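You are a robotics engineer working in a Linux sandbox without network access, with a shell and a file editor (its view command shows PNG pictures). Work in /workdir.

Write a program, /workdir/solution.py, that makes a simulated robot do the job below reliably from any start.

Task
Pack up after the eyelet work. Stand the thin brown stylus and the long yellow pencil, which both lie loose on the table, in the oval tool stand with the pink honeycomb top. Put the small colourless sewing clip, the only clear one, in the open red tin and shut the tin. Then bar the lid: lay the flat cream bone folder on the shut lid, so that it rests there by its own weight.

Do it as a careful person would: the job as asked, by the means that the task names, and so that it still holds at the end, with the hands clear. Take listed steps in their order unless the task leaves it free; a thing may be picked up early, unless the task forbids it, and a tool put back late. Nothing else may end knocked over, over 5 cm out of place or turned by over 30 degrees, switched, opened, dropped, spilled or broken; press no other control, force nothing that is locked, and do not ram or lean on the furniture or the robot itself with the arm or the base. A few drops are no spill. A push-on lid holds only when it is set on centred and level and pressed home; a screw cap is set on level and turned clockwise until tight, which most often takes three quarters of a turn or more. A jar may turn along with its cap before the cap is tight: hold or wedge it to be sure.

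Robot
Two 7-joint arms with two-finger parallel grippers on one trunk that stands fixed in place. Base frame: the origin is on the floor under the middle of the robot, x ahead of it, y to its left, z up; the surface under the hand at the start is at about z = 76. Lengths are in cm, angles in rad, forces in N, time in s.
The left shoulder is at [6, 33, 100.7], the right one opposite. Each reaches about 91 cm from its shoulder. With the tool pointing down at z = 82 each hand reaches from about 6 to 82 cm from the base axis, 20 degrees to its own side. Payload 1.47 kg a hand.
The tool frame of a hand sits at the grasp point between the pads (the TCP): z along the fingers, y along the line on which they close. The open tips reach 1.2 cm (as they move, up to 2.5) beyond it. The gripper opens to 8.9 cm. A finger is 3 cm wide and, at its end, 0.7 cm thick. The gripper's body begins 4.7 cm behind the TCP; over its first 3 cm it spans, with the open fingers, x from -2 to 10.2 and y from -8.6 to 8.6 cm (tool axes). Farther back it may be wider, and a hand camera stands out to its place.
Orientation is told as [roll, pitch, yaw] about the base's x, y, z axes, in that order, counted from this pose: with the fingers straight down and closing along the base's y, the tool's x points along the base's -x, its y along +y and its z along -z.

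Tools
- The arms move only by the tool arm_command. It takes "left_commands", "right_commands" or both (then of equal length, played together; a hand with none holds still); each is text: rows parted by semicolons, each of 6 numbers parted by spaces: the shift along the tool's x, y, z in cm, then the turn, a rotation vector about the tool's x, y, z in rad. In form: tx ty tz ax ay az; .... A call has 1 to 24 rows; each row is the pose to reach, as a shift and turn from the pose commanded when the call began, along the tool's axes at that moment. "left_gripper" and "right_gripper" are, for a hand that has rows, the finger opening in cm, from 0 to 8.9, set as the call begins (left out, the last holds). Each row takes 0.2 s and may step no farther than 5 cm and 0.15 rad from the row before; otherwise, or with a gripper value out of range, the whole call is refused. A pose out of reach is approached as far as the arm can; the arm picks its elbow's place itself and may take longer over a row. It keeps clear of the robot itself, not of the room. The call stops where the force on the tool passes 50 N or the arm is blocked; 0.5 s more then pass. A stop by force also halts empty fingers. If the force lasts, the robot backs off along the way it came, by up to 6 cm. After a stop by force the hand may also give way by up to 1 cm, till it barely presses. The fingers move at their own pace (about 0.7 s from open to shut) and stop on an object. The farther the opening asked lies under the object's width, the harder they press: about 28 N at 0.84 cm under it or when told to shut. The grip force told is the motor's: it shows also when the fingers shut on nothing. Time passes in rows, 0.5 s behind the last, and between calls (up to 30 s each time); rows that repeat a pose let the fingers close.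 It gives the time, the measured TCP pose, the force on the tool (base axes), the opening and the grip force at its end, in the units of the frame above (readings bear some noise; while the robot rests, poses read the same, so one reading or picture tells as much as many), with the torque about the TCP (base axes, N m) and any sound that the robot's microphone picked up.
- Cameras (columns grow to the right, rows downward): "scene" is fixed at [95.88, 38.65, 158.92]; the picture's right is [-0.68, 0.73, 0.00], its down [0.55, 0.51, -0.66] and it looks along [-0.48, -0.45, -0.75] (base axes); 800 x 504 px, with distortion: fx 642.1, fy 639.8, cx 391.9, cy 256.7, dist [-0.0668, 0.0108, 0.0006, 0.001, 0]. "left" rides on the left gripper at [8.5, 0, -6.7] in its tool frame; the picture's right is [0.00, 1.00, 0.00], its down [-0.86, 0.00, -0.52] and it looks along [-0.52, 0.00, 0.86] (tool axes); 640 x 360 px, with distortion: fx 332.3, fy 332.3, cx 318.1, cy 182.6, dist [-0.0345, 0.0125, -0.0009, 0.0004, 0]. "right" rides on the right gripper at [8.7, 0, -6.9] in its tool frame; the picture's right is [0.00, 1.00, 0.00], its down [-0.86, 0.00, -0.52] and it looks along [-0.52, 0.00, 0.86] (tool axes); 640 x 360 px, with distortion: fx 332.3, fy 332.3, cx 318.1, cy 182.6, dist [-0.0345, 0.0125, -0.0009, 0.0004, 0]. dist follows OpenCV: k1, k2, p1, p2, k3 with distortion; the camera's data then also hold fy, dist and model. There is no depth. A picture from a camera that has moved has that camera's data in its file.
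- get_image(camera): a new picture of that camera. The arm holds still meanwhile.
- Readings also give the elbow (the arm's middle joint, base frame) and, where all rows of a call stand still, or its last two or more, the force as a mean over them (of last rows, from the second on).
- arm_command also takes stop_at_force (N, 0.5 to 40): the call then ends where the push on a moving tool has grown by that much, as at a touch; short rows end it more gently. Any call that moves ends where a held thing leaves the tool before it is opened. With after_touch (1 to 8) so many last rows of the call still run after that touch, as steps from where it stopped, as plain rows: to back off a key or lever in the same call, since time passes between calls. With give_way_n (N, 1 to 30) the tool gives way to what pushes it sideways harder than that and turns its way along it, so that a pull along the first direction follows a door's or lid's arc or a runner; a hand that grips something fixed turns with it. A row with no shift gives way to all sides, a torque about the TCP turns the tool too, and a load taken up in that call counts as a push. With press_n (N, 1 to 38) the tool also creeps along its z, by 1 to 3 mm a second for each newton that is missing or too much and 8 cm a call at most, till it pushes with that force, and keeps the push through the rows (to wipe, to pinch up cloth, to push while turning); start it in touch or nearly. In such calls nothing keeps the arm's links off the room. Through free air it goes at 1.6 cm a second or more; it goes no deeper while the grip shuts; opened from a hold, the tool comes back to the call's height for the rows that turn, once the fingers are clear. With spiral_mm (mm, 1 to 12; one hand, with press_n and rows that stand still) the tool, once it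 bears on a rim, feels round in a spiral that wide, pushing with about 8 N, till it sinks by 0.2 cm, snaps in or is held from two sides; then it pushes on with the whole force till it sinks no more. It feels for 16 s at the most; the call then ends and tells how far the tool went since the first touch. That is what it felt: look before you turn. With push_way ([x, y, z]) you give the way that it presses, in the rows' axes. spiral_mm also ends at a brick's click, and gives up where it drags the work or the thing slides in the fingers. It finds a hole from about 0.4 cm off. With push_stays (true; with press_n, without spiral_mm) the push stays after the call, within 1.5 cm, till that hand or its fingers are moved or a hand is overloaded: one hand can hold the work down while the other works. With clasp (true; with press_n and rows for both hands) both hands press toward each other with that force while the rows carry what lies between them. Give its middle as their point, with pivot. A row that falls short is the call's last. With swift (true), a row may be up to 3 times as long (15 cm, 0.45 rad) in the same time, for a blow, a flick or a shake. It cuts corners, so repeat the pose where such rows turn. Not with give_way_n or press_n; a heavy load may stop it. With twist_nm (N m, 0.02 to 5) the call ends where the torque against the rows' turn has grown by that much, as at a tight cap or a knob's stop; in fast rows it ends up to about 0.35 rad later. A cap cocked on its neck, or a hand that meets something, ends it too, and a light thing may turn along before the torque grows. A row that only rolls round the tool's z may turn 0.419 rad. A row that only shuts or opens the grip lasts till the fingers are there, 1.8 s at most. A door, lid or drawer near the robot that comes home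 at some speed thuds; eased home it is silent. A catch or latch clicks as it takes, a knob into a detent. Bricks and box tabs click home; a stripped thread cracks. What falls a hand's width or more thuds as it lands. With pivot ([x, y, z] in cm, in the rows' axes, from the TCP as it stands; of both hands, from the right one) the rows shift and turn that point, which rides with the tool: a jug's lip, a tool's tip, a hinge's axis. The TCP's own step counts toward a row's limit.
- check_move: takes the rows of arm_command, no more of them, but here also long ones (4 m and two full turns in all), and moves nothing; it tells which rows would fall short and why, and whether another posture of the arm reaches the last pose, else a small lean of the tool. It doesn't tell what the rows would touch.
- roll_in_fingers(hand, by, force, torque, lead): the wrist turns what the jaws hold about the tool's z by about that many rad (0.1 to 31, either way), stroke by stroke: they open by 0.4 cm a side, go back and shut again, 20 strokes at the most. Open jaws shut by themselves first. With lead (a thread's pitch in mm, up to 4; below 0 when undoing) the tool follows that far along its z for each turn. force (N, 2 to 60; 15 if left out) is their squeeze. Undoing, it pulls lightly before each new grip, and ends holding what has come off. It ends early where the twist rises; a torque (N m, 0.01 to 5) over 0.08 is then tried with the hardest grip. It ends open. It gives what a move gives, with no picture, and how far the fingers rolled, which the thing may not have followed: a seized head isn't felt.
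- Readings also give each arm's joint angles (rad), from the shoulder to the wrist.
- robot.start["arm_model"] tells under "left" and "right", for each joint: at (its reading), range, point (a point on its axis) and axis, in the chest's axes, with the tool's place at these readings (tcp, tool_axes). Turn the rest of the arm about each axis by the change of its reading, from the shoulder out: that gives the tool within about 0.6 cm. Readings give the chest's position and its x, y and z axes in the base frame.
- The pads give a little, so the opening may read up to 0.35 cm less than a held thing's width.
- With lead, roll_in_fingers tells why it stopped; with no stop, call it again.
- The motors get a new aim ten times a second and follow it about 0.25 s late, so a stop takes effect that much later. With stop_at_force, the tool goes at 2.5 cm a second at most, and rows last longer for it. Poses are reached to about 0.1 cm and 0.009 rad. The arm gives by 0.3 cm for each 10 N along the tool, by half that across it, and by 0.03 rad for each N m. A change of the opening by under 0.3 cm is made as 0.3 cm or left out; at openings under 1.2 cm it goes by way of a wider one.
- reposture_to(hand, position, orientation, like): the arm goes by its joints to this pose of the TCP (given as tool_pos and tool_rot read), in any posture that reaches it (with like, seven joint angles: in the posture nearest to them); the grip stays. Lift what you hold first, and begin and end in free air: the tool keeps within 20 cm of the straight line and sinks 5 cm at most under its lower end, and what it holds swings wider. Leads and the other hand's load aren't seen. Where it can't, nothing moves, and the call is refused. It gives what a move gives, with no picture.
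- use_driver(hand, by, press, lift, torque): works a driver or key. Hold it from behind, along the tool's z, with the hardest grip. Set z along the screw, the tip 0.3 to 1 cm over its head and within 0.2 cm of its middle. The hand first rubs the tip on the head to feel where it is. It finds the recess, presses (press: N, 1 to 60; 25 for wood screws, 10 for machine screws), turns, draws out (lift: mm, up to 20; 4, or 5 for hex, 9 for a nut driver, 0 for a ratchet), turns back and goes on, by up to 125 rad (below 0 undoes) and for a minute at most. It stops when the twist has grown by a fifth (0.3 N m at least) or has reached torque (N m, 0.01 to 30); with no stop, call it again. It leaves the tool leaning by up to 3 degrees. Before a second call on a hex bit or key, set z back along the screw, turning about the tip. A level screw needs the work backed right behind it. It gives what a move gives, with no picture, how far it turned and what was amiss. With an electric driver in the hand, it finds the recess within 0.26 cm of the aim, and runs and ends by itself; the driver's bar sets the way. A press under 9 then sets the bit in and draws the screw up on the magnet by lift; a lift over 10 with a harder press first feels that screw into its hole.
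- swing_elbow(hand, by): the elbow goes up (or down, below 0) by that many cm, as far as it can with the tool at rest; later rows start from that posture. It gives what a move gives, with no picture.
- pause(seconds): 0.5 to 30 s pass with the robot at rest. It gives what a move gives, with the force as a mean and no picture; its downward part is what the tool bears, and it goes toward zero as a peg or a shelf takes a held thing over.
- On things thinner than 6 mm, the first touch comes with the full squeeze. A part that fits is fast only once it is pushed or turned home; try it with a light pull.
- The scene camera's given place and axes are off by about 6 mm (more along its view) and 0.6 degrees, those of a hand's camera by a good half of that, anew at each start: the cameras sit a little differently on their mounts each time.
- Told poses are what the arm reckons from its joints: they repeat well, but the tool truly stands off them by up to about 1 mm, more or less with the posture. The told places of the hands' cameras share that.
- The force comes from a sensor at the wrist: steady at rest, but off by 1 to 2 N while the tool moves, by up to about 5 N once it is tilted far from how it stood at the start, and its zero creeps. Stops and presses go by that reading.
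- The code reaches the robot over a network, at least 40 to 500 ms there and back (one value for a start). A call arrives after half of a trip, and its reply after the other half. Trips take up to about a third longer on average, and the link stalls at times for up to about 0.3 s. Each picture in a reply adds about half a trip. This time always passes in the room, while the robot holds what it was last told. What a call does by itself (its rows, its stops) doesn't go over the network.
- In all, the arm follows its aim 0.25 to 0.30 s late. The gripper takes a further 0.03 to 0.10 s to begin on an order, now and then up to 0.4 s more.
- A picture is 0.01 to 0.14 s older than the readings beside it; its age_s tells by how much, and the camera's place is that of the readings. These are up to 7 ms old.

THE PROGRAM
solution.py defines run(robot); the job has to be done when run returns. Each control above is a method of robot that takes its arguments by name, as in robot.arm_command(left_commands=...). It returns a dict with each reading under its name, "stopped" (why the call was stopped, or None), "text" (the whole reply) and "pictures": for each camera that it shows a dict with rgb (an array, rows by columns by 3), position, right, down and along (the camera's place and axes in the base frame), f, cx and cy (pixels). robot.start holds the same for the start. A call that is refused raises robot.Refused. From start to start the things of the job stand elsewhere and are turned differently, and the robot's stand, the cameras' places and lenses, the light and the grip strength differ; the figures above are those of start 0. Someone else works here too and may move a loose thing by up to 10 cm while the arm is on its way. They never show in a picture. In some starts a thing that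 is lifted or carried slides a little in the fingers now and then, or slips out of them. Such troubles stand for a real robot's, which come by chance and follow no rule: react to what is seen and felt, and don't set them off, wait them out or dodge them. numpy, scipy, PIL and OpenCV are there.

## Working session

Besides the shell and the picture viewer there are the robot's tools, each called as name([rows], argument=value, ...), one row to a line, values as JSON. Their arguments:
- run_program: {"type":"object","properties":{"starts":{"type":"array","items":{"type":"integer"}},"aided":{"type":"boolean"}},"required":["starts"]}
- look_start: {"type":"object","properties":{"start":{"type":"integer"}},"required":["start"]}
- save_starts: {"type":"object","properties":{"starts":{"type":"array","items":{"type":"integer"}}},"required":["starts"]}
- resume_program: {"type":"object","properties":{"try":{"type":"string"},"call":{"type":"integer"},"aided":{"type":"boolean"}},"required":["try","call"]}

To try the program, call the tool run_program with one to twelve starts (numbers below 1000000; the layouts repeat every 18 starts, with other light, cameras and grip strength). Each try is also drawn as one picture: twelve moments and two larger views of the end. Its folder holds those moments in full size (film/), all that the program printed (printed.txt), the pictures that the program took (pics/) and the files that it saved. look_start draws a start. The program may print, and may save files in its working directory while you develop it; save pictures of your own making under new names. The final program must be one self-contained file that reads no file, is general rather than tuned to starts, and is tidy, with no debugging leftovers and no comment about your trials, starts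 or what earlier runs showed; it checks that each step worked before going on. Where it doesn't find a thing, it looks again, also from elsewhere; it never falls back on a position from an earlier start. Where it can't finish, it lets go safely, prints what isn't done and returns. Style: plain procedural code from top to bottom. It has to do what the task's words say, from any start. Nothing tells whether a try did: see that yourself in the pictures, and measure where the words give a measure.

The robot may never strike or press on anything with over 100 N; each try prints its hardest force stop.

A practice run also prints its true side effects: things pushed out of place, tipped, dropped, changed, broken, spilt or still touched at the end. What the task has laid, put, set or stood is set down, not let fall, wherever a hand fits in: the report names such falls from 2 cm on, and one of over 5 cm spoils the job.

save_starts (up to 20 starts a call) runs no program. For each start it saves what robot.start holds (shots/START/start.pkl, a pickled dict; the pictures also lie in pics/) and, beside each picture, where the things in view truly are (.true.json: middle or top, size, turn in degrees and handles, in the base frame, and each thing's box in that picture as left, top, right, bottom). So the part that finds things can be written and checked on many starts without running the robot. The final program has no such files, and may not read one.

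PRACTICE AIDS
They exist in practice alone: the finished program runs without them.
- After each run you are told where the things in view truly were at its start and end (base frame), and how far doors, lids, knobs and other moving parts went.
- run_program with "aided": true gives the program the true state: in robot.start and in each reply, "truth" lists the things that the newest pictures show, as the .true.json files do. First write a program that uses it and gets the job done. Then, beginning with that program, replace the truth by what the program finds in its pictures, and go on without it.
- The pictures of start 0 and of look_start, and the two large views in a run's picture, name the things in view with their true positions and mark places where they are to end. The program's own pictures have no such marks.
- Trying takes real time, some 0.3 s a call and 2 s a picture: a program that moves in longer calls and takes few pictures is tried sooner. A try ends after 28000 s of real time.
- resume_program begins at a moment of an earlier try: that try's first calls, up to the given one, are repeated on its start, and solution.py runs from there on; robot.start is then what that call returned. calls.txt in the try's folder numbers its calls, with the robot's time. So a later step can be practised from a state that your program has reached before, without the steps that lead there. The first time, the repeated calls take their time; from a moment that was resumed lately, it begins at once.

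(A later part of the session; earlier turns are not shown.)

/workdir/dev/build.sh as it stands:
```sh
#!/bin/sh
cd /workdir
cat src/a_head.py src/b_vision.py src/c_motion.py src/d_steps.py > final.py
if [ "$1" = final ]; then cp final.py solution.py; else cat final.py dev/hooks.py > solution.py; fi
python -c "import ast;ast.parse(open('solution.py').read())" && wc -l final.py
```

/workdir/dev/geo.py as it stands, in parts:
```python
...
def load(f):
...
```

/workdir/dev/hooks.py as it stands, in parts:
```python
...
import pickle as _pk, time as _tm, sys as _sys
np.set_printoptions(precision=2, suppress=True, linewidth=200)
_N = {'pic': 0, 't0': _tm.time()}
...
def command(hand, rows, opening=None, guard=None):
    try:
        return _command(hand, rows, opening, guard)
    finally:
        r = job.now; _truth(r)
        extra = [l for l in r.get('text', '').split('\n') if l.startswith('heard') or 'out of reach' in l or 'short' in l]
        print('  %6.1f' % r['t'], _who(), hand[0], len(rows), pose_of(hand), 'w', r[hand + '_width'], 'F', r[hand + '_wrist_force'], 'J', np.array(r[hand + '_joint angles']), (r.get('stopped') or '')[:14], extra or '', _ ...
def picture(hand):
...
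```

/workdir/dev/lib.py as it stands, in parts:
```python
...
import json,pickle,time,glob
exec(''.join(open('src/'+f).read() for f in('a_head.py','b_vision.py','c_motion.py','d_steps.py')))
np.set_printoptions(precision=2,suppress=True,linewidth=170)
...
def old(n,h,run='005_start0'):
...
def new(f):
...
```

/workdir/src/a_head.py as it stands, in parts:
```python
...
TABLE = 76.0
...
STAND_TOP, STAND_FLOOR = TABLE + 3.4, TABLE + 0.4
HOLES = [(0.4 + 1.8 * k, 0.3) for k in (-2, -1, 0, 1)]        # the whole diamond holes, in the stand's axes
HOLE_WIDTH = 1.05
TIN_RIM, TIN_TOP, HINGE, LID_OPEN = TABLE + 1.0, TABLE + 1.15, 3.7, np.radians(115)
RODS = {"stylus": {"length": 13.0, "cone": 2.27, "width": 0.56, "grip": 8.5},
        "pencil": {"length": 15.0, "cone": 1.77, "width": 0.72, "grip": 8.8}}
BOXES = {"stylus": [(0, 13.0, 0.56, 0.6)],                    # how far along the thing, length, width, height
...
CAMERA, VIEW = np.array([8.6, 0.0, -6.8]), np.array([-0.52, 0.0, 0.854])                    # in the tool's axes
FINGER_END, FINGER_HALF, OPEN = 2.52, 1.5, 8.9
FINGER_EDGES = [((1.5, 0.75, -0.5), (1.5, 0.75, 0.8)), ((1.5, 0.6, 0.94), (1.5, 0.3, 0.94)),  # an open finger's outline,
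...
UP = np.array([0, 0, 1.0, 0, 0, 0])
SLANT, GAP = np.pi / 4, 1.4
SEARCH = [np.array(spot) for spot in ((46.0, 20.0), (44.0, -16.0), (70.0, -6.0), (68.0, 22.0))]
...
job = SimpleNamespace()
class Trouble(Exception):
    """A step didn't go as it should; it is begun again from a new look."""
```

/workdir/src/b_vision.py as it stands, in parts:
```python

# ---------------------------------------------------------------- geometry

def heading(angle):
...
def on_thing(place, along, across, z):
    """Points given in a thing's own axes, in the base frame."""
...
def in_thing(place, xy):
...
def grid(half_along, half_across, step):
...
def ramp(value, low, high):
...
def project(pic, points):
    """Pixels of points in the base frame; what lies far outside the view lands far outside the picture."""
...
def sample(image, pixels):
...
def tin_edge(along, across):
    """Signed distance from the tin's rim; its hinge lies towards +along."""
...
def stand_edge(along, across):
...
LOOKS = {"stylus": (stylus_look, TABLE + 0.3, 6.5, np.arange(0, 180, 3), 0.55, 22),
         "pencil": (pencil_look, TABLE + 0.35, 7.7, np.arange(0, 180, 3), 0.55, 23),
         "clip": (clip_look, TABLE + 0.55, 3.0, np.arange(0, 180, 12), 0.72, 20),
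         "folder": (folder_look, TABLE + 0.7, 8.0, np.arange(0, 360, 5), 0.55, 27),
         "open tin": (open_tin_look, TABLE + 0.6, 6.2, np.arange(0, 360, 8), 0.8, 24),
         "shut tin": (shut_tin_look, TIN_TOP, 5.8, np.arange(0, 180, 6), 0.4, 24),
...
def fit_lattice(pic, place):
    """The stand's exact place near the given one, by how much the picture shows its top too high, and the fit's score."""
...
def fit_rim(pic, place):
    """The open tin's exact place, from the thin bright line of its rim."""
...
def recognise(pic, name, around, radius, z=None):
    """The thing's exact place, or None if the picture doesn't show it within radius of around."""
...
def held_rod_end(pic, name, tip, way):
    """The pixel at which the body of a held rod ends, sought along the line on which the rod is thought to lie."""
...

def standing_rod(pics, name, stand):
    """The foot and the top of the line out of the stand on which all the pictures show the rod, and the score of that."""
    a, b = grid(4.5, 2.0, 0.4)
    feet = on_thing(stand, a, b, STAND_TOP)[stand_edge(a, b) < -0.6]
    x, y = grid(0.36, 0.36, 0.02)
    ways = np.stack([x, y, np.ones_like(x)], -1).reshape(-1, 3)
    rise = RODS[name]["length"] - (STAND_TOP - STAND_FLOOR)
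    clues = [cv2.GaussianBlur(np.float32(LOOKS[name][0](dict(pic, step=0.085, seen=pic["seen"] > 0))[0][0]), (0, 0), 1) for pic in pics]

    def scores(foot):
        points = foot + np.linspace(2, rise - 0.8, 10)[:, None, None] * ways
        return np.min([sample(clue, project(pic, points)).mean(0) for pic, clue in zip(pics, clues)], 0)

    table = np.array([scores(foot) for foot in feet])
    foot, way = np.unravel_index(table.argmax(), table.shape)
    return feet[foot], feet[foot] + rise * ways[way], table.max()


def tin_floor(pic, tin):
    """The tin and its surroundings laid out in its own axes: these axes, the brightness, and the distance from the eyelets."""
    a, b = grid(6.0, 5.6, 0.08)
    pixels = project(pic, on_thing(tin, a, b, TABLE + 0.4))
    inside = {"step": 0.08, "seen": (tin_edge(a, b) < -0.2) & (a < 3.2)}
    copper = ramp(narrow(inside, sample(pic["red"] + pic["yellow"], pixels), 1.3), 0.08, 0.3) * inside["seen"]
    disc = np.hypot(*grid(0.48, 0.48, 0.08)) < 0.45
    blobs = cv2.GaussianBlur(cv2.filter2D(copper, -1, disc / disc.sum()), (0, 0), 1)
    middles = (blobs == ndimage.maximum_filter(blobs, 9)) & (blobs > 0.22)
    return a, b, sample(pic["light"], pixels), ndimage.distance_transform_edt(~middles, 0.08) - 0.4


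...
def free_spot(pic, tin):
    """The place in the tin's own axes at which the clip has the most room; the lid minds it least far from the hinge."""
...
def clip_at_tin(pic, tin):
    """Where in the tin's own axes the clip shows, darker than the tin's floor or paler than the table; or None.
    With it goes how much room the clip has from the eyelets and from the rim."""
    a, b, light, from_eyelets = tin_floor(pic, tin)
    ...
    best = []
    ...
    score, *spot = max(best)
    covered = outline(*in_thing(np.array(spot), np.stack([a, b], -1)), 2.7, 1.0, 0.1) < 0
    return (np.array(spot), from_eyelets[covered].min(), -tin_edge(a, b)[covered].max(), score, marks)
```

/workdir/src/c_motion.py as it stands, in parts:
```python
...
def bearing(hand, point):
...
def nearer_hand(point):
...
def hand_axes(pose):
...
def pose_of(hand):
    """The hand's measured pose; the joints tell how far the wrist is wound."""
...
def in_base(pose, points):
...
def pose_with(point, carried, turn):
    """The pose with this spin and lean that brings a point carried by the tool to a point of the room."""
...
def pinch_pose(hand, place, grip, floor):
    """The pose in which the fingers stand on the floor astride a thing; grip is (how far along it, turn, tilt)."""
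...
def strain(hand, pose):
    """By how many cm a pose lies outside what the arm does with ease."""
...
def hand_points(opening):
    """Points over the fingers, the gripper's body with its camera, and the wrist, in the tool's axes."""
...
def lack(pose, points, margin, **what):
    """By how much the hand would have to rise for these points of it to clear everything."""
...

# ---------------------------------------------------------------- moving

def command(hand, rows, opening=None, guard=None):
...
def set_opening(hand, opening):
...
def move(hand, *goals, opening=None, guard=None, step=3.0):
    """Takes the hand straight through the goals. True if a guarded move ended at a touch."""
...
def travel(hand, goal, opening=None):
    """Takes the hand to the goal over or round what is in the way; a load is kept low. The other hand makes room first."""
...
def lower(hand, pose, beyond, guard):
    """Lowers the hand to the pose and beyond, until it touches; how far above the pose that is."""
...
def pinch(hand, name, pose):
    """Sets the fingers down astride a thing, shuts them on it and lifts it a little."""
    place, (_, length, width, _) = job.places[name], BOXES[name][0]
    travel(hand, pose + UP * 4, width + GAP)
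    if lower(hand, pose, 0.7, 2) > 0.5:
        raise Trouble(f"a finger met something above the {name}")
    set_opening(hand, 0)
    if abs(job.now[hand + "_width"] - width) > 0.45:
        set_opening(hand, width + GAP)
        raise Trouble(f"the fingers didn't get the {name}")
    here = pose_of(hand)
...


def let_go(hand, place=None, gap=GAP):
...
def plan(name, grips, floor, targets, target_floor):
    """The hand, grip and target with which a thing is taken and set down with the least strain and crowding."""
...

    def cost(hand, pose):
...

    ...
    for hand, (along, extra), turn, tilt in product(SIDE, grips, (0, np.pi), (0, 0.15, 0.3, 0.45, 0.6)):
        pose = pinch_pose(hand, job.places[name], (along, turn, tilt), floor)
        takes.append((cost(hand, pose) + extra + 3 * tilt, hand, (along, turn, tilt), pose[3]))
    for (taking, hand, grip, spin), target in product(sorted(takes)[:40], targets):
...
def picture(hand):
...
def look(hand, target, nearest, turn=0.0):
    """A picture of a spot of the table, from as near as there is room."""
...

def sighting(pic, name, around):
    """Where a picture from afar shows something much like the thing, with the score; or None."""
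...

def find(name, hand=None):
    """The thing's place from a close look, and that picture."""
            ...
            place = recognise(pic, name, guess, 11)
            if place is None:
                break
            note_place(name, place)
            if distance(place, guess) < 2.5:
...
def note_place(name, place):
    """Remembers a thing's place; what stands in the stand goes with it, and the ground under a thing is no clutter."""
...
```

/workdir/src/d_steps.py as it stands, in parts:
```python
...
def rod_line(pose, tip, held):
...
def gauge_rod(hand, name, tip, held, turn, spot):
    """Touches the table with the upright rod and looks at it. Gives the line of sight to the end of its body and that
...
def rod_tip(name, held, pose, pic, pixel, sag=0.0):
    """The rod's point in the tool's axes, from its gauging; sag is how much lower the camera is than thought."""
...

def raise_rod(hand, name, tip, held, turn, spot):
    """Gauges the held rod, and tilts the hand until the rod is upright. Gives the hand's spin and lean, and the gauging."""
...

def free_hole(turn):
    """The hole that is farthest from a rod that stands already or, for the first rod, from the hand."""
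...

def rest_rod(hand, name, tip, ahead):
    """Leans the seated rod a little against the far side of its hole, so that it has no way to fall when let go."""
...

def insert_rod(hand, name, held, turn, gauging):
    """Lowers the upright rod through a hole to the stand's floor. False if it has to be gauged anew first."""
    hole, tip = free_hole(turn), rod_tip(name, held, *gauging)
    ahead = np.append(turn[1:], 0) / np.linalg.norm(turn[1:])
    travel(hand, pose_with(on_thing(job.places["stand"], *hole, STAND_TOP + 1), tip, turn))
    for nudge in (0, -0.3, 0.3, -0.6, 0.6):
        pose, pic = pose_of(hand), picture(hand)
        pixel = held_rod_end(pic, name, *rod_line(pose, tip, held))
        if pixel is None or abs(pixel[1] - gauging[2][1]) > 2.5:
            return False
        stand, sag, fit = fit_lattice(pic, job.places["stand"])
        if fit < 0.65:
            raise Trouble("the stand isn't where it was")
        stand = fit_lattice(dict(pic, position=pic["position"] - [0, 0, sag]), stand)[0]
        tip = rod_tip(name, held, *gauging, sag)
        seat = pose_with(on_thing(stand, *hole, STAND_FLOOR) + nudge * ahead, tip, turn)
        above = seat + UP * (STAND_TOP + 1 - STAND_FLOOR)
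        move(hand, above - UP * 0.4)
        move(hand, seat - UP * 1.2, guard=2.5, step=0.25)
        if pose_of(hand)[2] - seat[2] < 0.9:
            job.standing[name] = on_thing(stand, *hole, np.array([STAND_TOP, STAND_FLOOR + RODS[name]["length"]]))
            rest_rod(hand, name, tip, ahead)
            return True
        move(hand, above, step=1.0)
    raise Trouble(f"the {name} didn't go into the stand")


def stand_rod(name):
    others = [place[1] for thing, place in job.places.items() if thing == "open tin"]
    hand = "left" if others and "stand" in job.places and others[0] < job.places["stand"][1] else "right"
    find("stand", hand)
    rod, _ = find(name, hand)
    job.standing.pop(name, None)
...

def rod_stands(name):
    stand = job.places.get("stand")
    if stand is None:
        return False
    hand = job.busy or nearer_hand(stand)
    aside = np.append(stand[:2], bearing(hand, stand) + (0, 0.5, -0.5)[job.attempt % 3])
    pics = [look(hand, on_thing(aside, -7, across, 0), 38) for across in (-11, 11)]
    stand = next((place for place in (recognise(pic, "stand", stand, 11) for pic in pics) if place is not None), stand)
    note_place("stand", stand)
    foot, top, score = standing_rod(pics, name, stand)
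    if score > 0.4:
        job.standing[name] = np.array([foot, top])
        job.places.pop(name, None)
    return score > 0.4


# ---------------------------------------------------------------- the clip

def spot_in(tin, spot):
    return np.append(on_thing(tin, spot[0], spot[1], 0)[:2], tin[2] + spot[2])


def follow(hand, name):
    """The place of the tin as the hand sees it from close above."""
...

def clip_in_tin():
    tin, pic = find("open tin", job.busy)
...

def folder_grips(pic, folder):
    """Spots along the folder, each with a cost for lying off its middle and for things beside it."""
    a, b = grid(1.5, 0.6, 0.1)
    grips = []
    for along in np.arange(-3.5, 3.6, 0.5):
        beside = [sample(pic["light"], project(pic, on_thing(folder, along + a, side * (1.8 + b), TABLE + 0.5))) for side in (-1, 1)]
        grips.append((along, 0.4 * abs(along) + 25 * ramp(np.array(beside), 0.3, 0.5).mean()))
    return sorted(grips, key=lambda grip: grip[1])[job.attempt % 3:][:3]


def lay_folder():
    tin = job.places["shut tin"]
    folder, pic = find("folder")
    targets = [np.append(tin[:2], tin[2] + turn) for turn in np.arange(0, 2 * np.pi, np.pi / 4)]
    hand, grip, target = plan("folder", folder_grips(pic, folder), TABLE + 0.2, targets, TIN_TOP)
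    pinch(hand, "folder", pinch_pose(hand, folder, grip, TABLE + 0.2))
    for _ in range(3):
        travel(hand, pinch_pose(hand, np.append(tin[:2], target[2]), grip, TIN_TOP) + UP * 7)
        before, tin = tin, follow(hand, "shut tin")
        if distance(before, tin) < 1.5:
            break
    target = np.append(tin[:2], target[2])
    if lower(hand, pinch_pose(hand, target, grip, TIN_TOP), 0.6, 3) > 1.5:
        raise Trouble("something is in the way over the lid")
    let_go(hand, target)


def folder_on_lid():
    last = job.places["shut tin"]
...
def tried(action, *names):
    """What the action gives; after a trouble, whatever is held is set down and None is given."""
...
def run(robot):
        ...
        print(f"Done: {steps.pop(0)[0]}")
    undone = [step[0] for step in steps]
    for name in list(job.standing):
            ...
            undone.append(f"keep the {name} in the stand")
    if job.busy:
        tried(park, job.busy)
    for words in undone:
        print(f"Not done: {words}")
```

View /workdir/dev/m0.png

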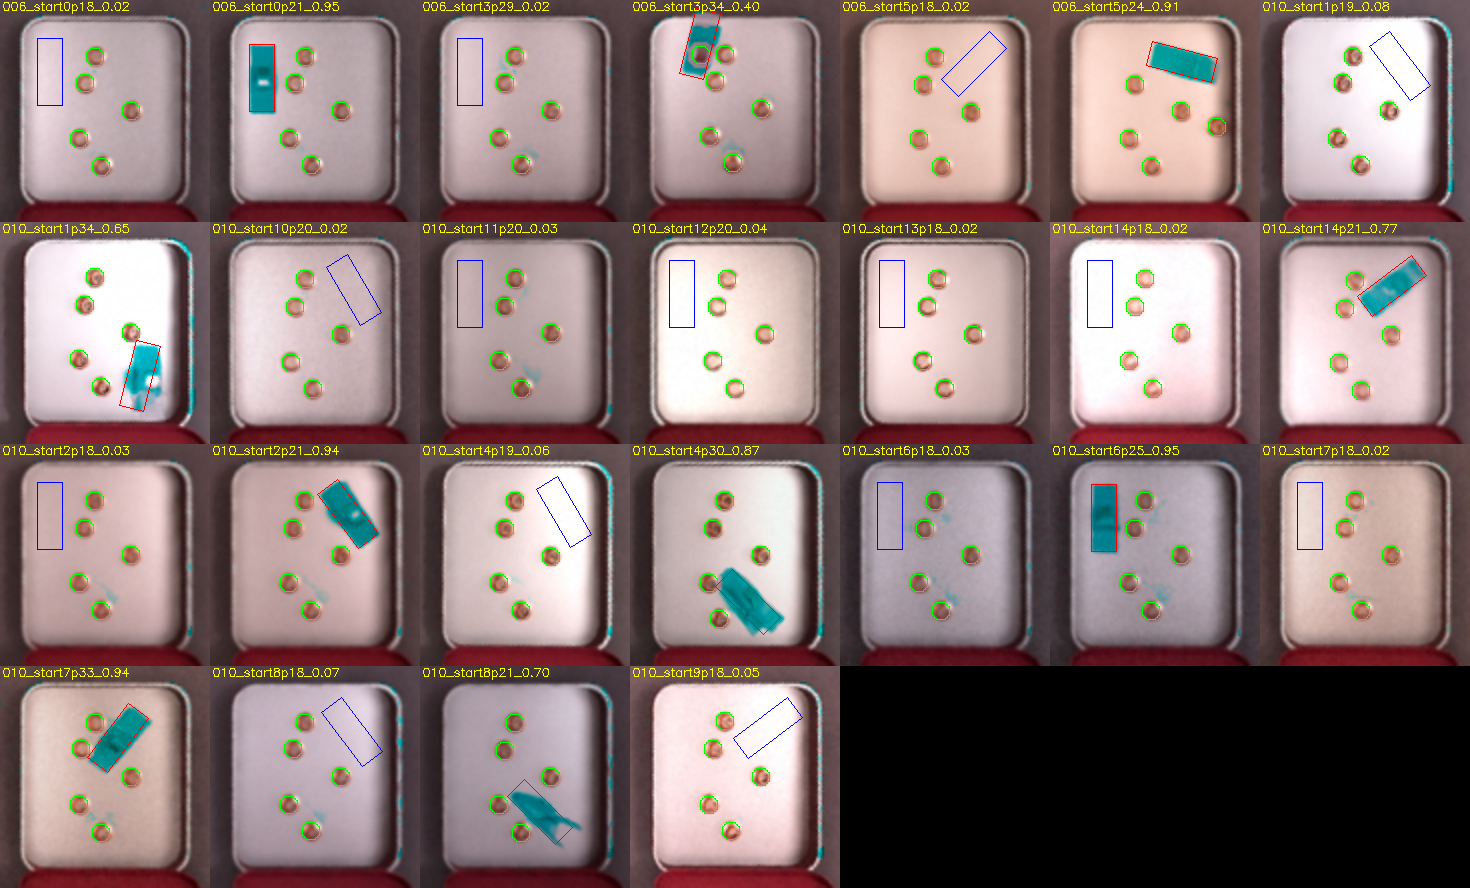

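```bash
cd /workdir; python - <<'E'
import re
def sub(path, old, new):
    s=open(path).read(); assert s.count(old)==1,(path,old[:50],s.count(old)); open(path,'w').write(s.replace(old,new))
def between(path, a, b, new):
    s=open(path).read(); i=s.index(a); j=s.index(b,i) if b else len(s); open(path,'w').write(s[:i]+new+s[j:])
A,B,C,D=['src/'+f for f in('a_head.py','b_vision.py','c_motion.py','d_steps.py')]
sub(A,'HOLE_WIDTH = 1.05\n','')
sub(A,'''RODS = {"stylus": {"length": 13.0, "cone": 2.27, "width": 0.56, "grip": 8.5},
        "pencil": {"length": 15.0, "cone": 1.77, "width": 0.72, "grip": 8.8}}''','''RODS = {"stylus": {"length": 13.0, "cone": 2.27, "width": 0.56, "grip": 8.5, "play": 0.33},   # play: towards a hole's corner
        "pencil": {"length": 15.0, "cone": 1.77, "width": 0.72, "grip": 8.8, "play": 0.17}}''')
sub(B,'''    """Where in the tin's own axes the clip shows, darker than the tin's floor or paler than the table; or None.
    With it goes how much room the clip has from the eyelets and from the rim."""''','''    """Where in the tin's own axes the clip shows, darker than the tin's floor or paler than the table, and whether it
    lies clear of the rim and the eyelets; or None."""''')
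sub(B,'''    return (np.array(spot), from_eyelets[covered].min(), -tin_edge(a, b)[covered].max(), score, marks)''',
'''    return (np.array(spot), from_eyelets[covered].min() > -0.15 and tin_edge(a, b)[covered].max() < 0) if score > 0.28 else None''')
between(B,'def standing_rod','def tin_floor','''def standing_rod(pics, name, stand):
    """The foot and the top of the line out of the stand on which two of the pictures show the rod, and the score of that."""
    a, b = grid(4.5, 2.0, 0.4)
    feet = on_thing(stand, a, b, STAND_TOP)[stand_edge(a, b) < -0.6]
    x, y = grid(0.55, 0.55, 0.025)
    ways = np.stack([x, y, np.ones_like(x)], -1).reshape(-1, 3)
    ways = (ways * RODS[name]["length"] / np.linalg.norm(ways, axis=1, keepdims=True)) - ways * (STAND_TOP - STAND_FLOOR)
    clues = [cv2.GaussianBlur(np.float32(LOOKS[name][0](dict(pic, step=0.085, seen=pic["seen"] > 0))[0][0]), (0, 0), 1) for pic in pics]

    def scores(foot):
        points = foot + np.linspace(0.35, 0.92, 8)[:, None, None] * ways
        return np.sort([sample(clue, project(pic, points)).mean(0) for pic, clue in zip(pics, clues)], 0)[-2]

    table = np.array([scores(foot) for foot in feet])
    foot, way = np.unravel_index(table.argmax(), table.shape)
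    return np.array([feet[foot], feet[foot] + ways[way]]), table.max()


''')
# motion
sub(C,'''    travel(hand, pose + UP * 4, width + GAP)
    if lower(hand, pose, 0.7, 2) > 0.5:
        raise Trouble(f"a finger met something above the {name}")
    set_opening(hand, 0)
''','''    travel(hand, pose + UP * 4, width + GAP)
    if lower(hand, pose, 0.7, 2) > 0.3:
        raise Trouble(f"a finger met something beside the {name}")
    if name == "folder":                                      # a snap would jolt the papers under its end
        set_opening(hand, width - 0.1)
    set_opening(hand, 0)
''')
sub(C,'''        pose = pinch_pose(hand, job.places[name], (along, turn, tilt), floor)
        takes.append((cost(hand, pose) + extra + 3 * tilt, hand, (along, turn, tilt), pose[3]))''','''        grip = (along - 0.7 * np.cos(turn) * np.sign(tilt), turn, tilt)
        pose = pinch_pose(hand, job.places[name], grip, floor)
        takes.append((cost(hand, pose) + extra + 3 * tilt, hand, grip, pose[3]))''')
sub(C,'''def sighting(''','''def side_views(hand, target, ways):
    """For each way, the easiest pose that looks along it and down at the target; the easiest of them come first."""
    leans = np.arange(-0.9, 1, 0.15)
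    poses = [pose_with(target, CAMERA + 28 * VIEW, turn)
             for turn in product(bearing(hand, target) + np.arange(-2.4, 2.5, 0.4), leans, leans) if np.hypot(*turn[1:]) < 1.1]
    sights = np.array([hand_axes(pose)[:2] @ VIEW for pose in poses])
    efforts = np.array([3 * strain(hand, pose) + 3 * np.hypot(*pose[4:]) + 0.5 * abs(pose[3] - pose_of(hand)[3]) for pose in poses])
    costs = np.array([efforts + 40 * np.linalg.norm(sights - 0.66 * heading(way), axis=1) for way in ways])
    return [poses[row.argmin()] for row in sorted(costs, key=min)]


def sighting(''')
sub(C,'''            if place is None:
                break
            note_place''','''            if place is None or (name in RODS and crosses_stand(name, place)):
                break
            note_place''')
sub(C,'''def find(name''','''def crosses_stand(name, place):
    """Whether a rod that lay at this place would run into the stand: so looks one that stands in it."""
    line = on_thing(place, np.linspace(-0.5, 0.5, 15) * RODS[name]["length"], 0, TABLE)
    return stand_edge(*in_thing(job.places["stand"], line)).min() < -0.3


def find(name''')
# steps
between(D,'def raise_rod','def free_hole','''def upright(tip, held, turn, lean=0.0):
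    """The hand's spin and lean with which the held rod is upright, but for this lean of its top."""
    fingers = optimize.fsolve(lambda q: rod_line(np.r_[0, 0, 0, turn[0], q], tip, held)[1][:2] + lean, turn[1:])
    return np.r_[turn[0], fingers]


def raise_rod(hand, name, tip, held, turn, spot):
    """Gauges the held rod, and tilts the hand until the rod is upright. Gives the hand's spin and lean, and the gauging."""
    for _ in range(3):
        gauging = gauge_rod(hand, name, tip, held, turn, spot)
        tip = rod_tip(name, held, *gauging)
        job.load.points = np.linspace(tip, tip + (held - tip) * RODS[name]["length"] / RODS[name]["grip"], 12)
        better = upright(tip, held, turn)
        if np.linalg.norm(better - turn) < 0.1:
            return turn, gauging
        if abs(np.linalg.norm(better[1:]) - SLANT) > 0.35:
            break
        turn = better
    raise Trouble(f"the {name} has turned too far in the fingers")


''')
between(D,'def rest_rod','def stand_rod','''def insert_rod(hand, name, held, turn, gauging):
    """Lowers the rod through a hole to the stand's floor. False if it has to be gauged anew first.

    It arrives leaning a little into a corner of the hole, so that it has no way to fall when let go.
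    """
    hole, tip, play = free_hole(turn), rod_tip(name, held, *gauging), RODS[name]["play"]
    ahead = np.append(turn[1:], 0) / np.linalg.norm(turn[1:])
    corner = max((np.append(heading(job.places["stand"][2] + k * np.pi / 4), 0) for k in (1, 3, 5, 7)), key=ahead.dot)
    travel(hand, pose_with(on_thing(job.places["stand"], *hole, STAND_TOP + 1), tip, turn))
    for nudge in (0, -0.3, 0.3, -0.6, 0.6):
        pose, pic = pose_of(hand), picture(hand)
        pixel = held_rod_end(pic, name, *rod_line(pose, tip, held))
        if pixel is None or abs(pixel[1] - gauging[2][1]) > 2.5:
            return False
        stand, sag, fit = fit_lattice(pic, job.places["stand"])
        if fit < 0.65:
            raise Trouble("the stand isn't where it was")
        stand = fit_lattice(dict(pic, position=pic["position"] - [0, 0, sag]), stand)[0]
        tip = rod_tip(name, held, *gauging, sag)
        leaning = upright(tip, held, turn, 0.55 * play * corner[:2] / (STAND_TOP - STAND_FLOOR))
        above = pose_with(on_thing(stand, *hole, STAND_TOP + 0.6) + nudge * ahead, tip, leaning)
        seat = pose_with(on_thing(stand, *hole, STAND_FLOOR) + nudge * ahead + 0.45 * play * corner, tip, leaning)
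        move(hand, above, step=1.0)
        move(hand, seat + (seat - above) / 3, guard=2.5, step=0.25)
        if pose_of(hand)[2] - seat[2] < 0.9:
            job.standing[name] = on_thing(stand, *hole, np.array([STAND_TOP, STAND_FLOOR + RODS[name]["length"]]))
            return True
        move(hand, above + UP * 0.4, step=1.0)
    raise Trouble(f"the {name} didn't go into the stand")


''')
between(D,'def rod_stands','# ------','''def rod_stands(name):
    if "stand" not in job.places:
        return False
    stand, pics = job.places["stand"], []
    hand = job.busy or nearer_hand(stand)
    for pose in side_views(hand, np.append(stand[:2], STAND_TOP + 4), stand[2] + np.radians([60, 120, 240, 300])):
        travel(hand, pose, OPEN)
        pics.append(picture(hand))
        exact, _, fit = fit_lattice(pics[-1], stand)
        stand = exact if fit > 0.55 else stand
        if len(pics) > 1:
            ends, score = standing_rod(pics, name, stand)
            if score > 0.45:
                job.standing[name] = ends
                job.places.pop(name, None)
                return True
    return False


''')
between(D,'def follow','def clip_in_tin','''def follow(hand, name, turn):
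    """Carries the load up to the tin, and gives the tin's place as the hand sees it past its fingers."""
    last = job.places[name]
    pose = pose_with(np.append(last[:2], TIN_RIM), CAMERA + 19 * PAST_FINGERS, turn)
    travel(hand, pose + UP * max(lack(pose, np.vstack([hand_points(2), job.load.points]), 1.5) + 1.5, 0))
    pic = picture(hand)
    place, fit = fit_rim(pic, last) if name == "open tin" else (None, 0)
    if fit < 0.27:
        place = recognise(pic, name, last, 11)
    if place is None:
        raise Trouble("the tin isn't where it was")
    note_place(name, place)
    return place


def put_clip():
    tin, pic = find("open tin")
    spot, astray = free_spot(pic, tin), clip_at_tin(pic, tin)
    if astray:
        job.places["clip"] = spot_in(tin, astray[0])
    else:
        find("clip", job.busy)
    floor, drop = TIN_RIM - 0.2 if astray else TABLE, TIN_RIM + 0.1
    hand, grip, target = plan("clip", [(0, 0)], floor, [spot_in(tin, spot + [0, 0, turn]) for turn in (0, np.pi)], drop)
    spot[2] = target[2] - tin[2]
    pinch(hand, "clip", pinch_pose(hand, job.places["clip"], grip, floor))
    tin = follow(hand, "open tin", pinch_pose(hand, target, grip, drop)[3:])
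    pose = pinch_pose(hand, spot_in(tin, spot), grip, drop)
    travel(hand, pose + UP * 2)
    if lower(hand, pose, 0, 2) > 0.5:
        raise Trouble("something is in the way over the tin")
    let_go(hand, gap=0.6)


''')
between(D,'def folder_grips','def folder_on_lid','''def folder_grips(pic, folder):
    """Spots along the folder, each with a cost for lying off its middle and for things beside it."""
    a, b = grid(2.0, 0.6, 0.1)
    grips = []
    for along in np.arange(-4.5, 4.6, 0.5):
        beside = [sample(pic["light"], project(pic, on_thing(folder, along + a, side * (1.9 + b), TABLE + 0.3))) for side in (-1, 1)]
        grips.append((along, 0.4 * abs(along) + 40 * ramp(np.array(beside), 0.3, 0.5).mean()))
    return sorted(grips, key=lambda grip: grip[1])[job.attempt % 3:][:2]


def lay_folder():
    tin = job.places["shut tin"]
    folder, pic = find("folder")
    targets = [np.append(tin[:2], tin[2] + turn) for turn in np.arange(0, 2 * np.pi, np.pi / 4)]
    hand, grip, target = plan("folder", folder_grips(pic, folder), TABLE + 0.2, targets, TIN_TOP)
    pinch(hand, "folder", pinch_pose(hand, folder, grip, TABLE + 0.2))
    target[:2] = follow(hand, "shut tin", pinch_pose(hand, target, grip, TIN_TOP)[3:])[:2]
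    pose = pinch_pose(hand, target, grip, TIN_TOP)
    travel(hand, pose + UP * 2)
    if lower(hand, pose, 0.6, 3) > 1.5:
        raise Trouble("something is in the way over the lid")
    let_go(hand, target)


''')
between(D,'    undone = [step',None,'''    if job.busy:
        tried(park, job.busy)
    for step in steps:
        print(f"Not done: {step[0]}")
''')
sub(A,'FINGER_END, FINGER_HALF','PAST_FINGERS = np.array([-0.35, 0.0, 0.937])                  # a line of sight that clears the fingers\nFINGER_END, FINGER_HALF')
sub(A,'SLANT, GAP = np.pi / 4, 1.4','SLANT, GAP = np.pi / 4, 1.3')
s=open('dev/hooks.py').read()
s=s.replace("np.set_printoptions","_out = open('log.txt', 'w', buffering=1)\n_print = print\ndef print(*a):\n    _print(*a, file=_out)\n    if str(a[0]).startswith(('Trouble', 'Not done', 'While')): _print(str(a[0])[:70])\nnp.set_printoptions",1)
s=s.replace("'J', np.array(r[hand + '_joint angles']), ","")
open('dev/hooks.py','w').write(s)
E
dev/build.sh; cat > dev/t18.py <<'E'
exec(open('dev/lib.py').read())
job.attempt=0
for f in sorted(glob.glob('runs/010*/p*lay_folder-find-look.pkl')):
    pic=new(f); T=pic['T'].get('bone folder')
    if not T: continue
    p=recognise(pic,'folder',np.array(T['centre']),11)
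    if p is None: print(f,None); continue
    print(f[9:24],p,[(float(a),round(float(c),1)) for a,c in folder_grips(pic,p)])
E
python dev/t18.py
```

```text
1145 final.py
start1/p37_lay_ [ 68.94 -11.13   0.11] [(-4.5, 2.6), (3.5, 2.9)]
start10/p24_lay [ 83.74 -11.14   0.1 ] [(-4.5, 2.6), (3.5, 2.8)]
start12/p24_lay [ 83.34 -26.26   3.25] [(4.5, 2.3), (-3.5, 2.8)]
start12/p26_lay [ 78.85 -21.46   3.53] [(0.0, 0.1), (-0.5, 0.2)]
start12/p27_lay [ 78.88 -21.47   3.53] [(0.0, 0.1), (-0.5, 0.2)]
start13/p22_lay [ 83.55 -26.15   0.11] [(-4.5, 2.4), (3.5, 2.8)]
start14/p24_lay [ 68.83 -26.14   0.11] [(-4.5, 2.9), (-4.0, 3.5)]
start14/p25_lay [ 68.75 -26.14   0.11] [(-4.5, 2.5), (3.5, 2.6)]
start14/p27_lay [ 68.37 -24.89   0.12] [(-2.0, 0.9), (-1.5, 1.0)]
start2/p24_lay_ [ 73.7  -11.14   0.11] [(-4.5, 2.5), (3.0, 3.0)]
start2/p27_lay_ [ 73.5  -10.96   3.24] [(-3.5, 1.9), (-3.0, 3.3)]
start2/p29_lay_ [63.74  7.34  3.13] [(0.0, 0.1), (0.5, 0.2)]
start2/p30_lay_ [63.71  7.31  3.13] [(0.0, 0.1), (0.5, 0.2)]
start4/p33_lay_ [73.64 -6.16  0.11] [(-4.5, 2.6), (3.5, 3.0)]
start6/p28_lay_ [ 73.46 -16.09   3.24] [(4.5, 2.3), (-3.5, 2.6)]
start7/p36_lay_ [ 73.62 -21.02   3.25] [(4.5, 2.2), (-3.5, 2.3)]
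start9/p39_lay_ [ 68.77 -11.16   0.11] [(-4.5, 2.4), (3.5, 2.6)]
start9/p42_lay_ [ 68.72 -11.08   3.26] [(-3.5, 2.3), (4.5, 3.5)]
start9/p45_lay_ [ 68.67 -11.     3.26] [(-3.5, 2.1), (-3.0, 3.9)]
start9/p48_lay_ [ 68.81 -10.92   0.12] [(3.5, 1.7), (3.0, 2.8)]
start9/p51_lay_ [ 68.69 -10.83   0.11] [(3.5, 2.1), (3.0, 3.9)]
start9/p54_lay_ [ 68.52 -10.94   3.23] [(-3.5, 4.6), (-4.0, 5.2)]
```

```bash
cd /workdir; sed -i 's/a, b = grid(2.0, 0.6, 0.1)/a, b = grid(2.7, 0.6, 0.1)/' src/d_steps.py; python dev/t18.py | awk '{print}' | grep "p2[2458]\|p3[3679]"; dev/build.sh; cat > dev/t19.py <<'E'
exec(open('dev/lib.py').read())
st=pickle.load(open('shots/0/start.pkl','rb')); job.now=dict(st)
for sx,sy in((50,-18),(50,2),(65,2),(65,-18),(60,-8)):
    t=time.time()
    ps=side_views('right',np.array([sx,sy,STAND_TOP+4]),np.pi/2+np.radians([60,120,240,300]))
    print(sx,sy,round(time.time()-t,1))
    for p in ps: print('  ',p,hand_axes(p)@VIEW,round(strain('right',p),1),round(in_base(p,hand_points(OPEN))[:,2].min(),1))
E
python dev/t19.py
```

```text
start1/p37_lay_ [ 68.94 -11.13   0.11] [(-4.5, 3.3), (-4.0, 3.9)]
start10/p24_lay [ 83.74 -11.14   0.1 ] [(-4.5, 3.4), (-4.0, 4.0)]
start12/p24_lay [ 83.34 -26.26   3.25] [(4.5, 3.2), (4.0, 3.6)]
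start13/p22_lay [ 83.55 -26.15   0.11] [(-4.5, 3.2), (-4.0, 3.7)]
start14/p24_lay [ 68.83 -26.14   0.11] [(-4.5, 3.7), (-4.0, 4.3)]
start14/p25_lay [ 68.75 -26.14   0.11] [(-4.5, 3.2), (-4.0, 3.8)]
start2/p24_lay_ [ 73.7  -11.14   0.11] [(-4.5, 3.3), (-4.0, 3.9)]
start4/p33_lay_ [73.64 -6.16  0.11] [(-4.5, 3.3), (-4.0, 4.0)]
start6/p28_lay_ [ 73.46 -16.09   3.24] [(4.5, 3.2), (4.0, 3.5)]
start7/p36_lay_ [ 73.62 -21.02   3.25] [(4.5, 3.1), (4.0, 3.4)]
start9/p39_lay_ [ 68.77 -11.16   0.11] [(-4.5, 3.1), (-4.0, 3.7)]
1145 final.py
50 -18 0.5
   [ 42.08 -13.15  98.96   2.73   0.15  -0.15] [ 0.6  -0.33 -0.73] 0.0 95.8
   [ 57.77 -23.16  98.93  -0.47  -0.15   0.15] [-0.58  0.36 -0.73] 0.0 95.8
   [ 42.09 -25.41  97.92   2.73   0.15   0.6 ] [ 0.6   0.29 -0.75] 0.0 92.8
   [ 56.95 -14.03  99.66   0.73  -0.15   0.  ] [-0.51 -0.35 -0.79] 0.0 96.5
50 2 0.5
   [42.23  7.16 98.94  2.67  0.15 -0.15] [ 0.58 -0.35 -0.73] 0.0 95.8
   [44.05 -5.07 98.99  3.07  0.    0.45] [ 0.52  0.34 -0.78] 0.0 94.4
   [57.6  -3.46 98.91 -0.53 -0.15  0.15] [-0.57  0.38 -0.73] 0.0 95.9
   [57.2   3.17 99.99  0.67 -0.15  0.15] [-0.53 -0.2  -0.82] 0.0 96.4
65 2 0.5
   [57.6   5.4  99.59  2.54  0.15  0.  ] [ 0.55 -0.3  -0.78] 0.0 96.5
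   [57.65 -6.87 97.39  2.54  0.15  0.75] [ 0.55  0.34 -0.76] 0.0 91.9
   [70.91 -7.   97.98  0.14  0.    0.6 ] [-0.52  0.42 -0.74] 0.0 92.9
   [ 67.49   2.4  101.34   0.54   0.15   0.15] [-0.31 -0.13 -0.94] 1.0 98.3
65 -18 0.5
   [ 57.29 -12.72  98.93   2.65   0.15  -0.15] [ 0.58 -0.37 -0.73] 0.0 95.8
   [ 57.33 -27.27  96.95   2.65   0.15   0.75] [ 0.58  0.38 -0.72] 0.0 91.4
   [ 70.89 -23.91  99.48  -0.15   0.     0.3 ] [-0.51  0.33 -0.79] 0.0 95.5
   [ 68.18 -13.94 100.77   0.25   0.15  -0.15] [-0.37 -0.26 -0.89] 0.0 97.2
60 -8 0.5
   [52.97 -4.12 99.64  2.43  0.15  0.  ] [ 0.52 -0.34 -0.79] 0.0 96.5
   [ 51.9  -15.89  97.56   2.83   0.15   0.6 ] [ 0.62  0.33 -0.71] 0.0 92.5
   [ 65.96 -15.26  98.9    0.03   0.     0.45] [-0.52  0.36 -0.78] 0.0 94.4
   [ 65.41  -5.5  100.51   0.43   0.     0.  ] [-0.47 -0.22 -0.85] 0.8 98.0
```

```bash
cd /workdir; python - <<'E'
def sub(path, old, new):
    s=open(path).read(); assert s.count(old)==1,(path,old[:50],s.count(old)); open(path,'w').write(s.replace(old,new))
A,B,C,D=['src/'+f for f in('a_head.py','b_vision.py','c_motion.py','d_steps.py')]
sub(C,'''# ---------------------------------------------------------------- moving
''','''def raised(pose, points, margin):
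    """The pose, raised if need be so that these points of the hand are well clear of everything."""
    return pose + UP * max(lack(pose, points, margin) + 1.5, 0)


# ---------------------------------------------------------------- moving
''')
sub(D,"travel(hand, pose + UP * max(lack(pose, np.vstack([hand_points(2), job.load.points]), 1.5) + 1.5, 0))","travel(hand, raised(pose, np.vstack([hand_points(2), job.load.points]), 1.5))")
sub(D,"        travel(hand, pose, OPEN)\n        pics","        travel(hand, raised(pose, hand_points(OPEN), 2.5), OPEN)\n        pics")
E
dev/build.sh
```

```text
1150 final.py
```

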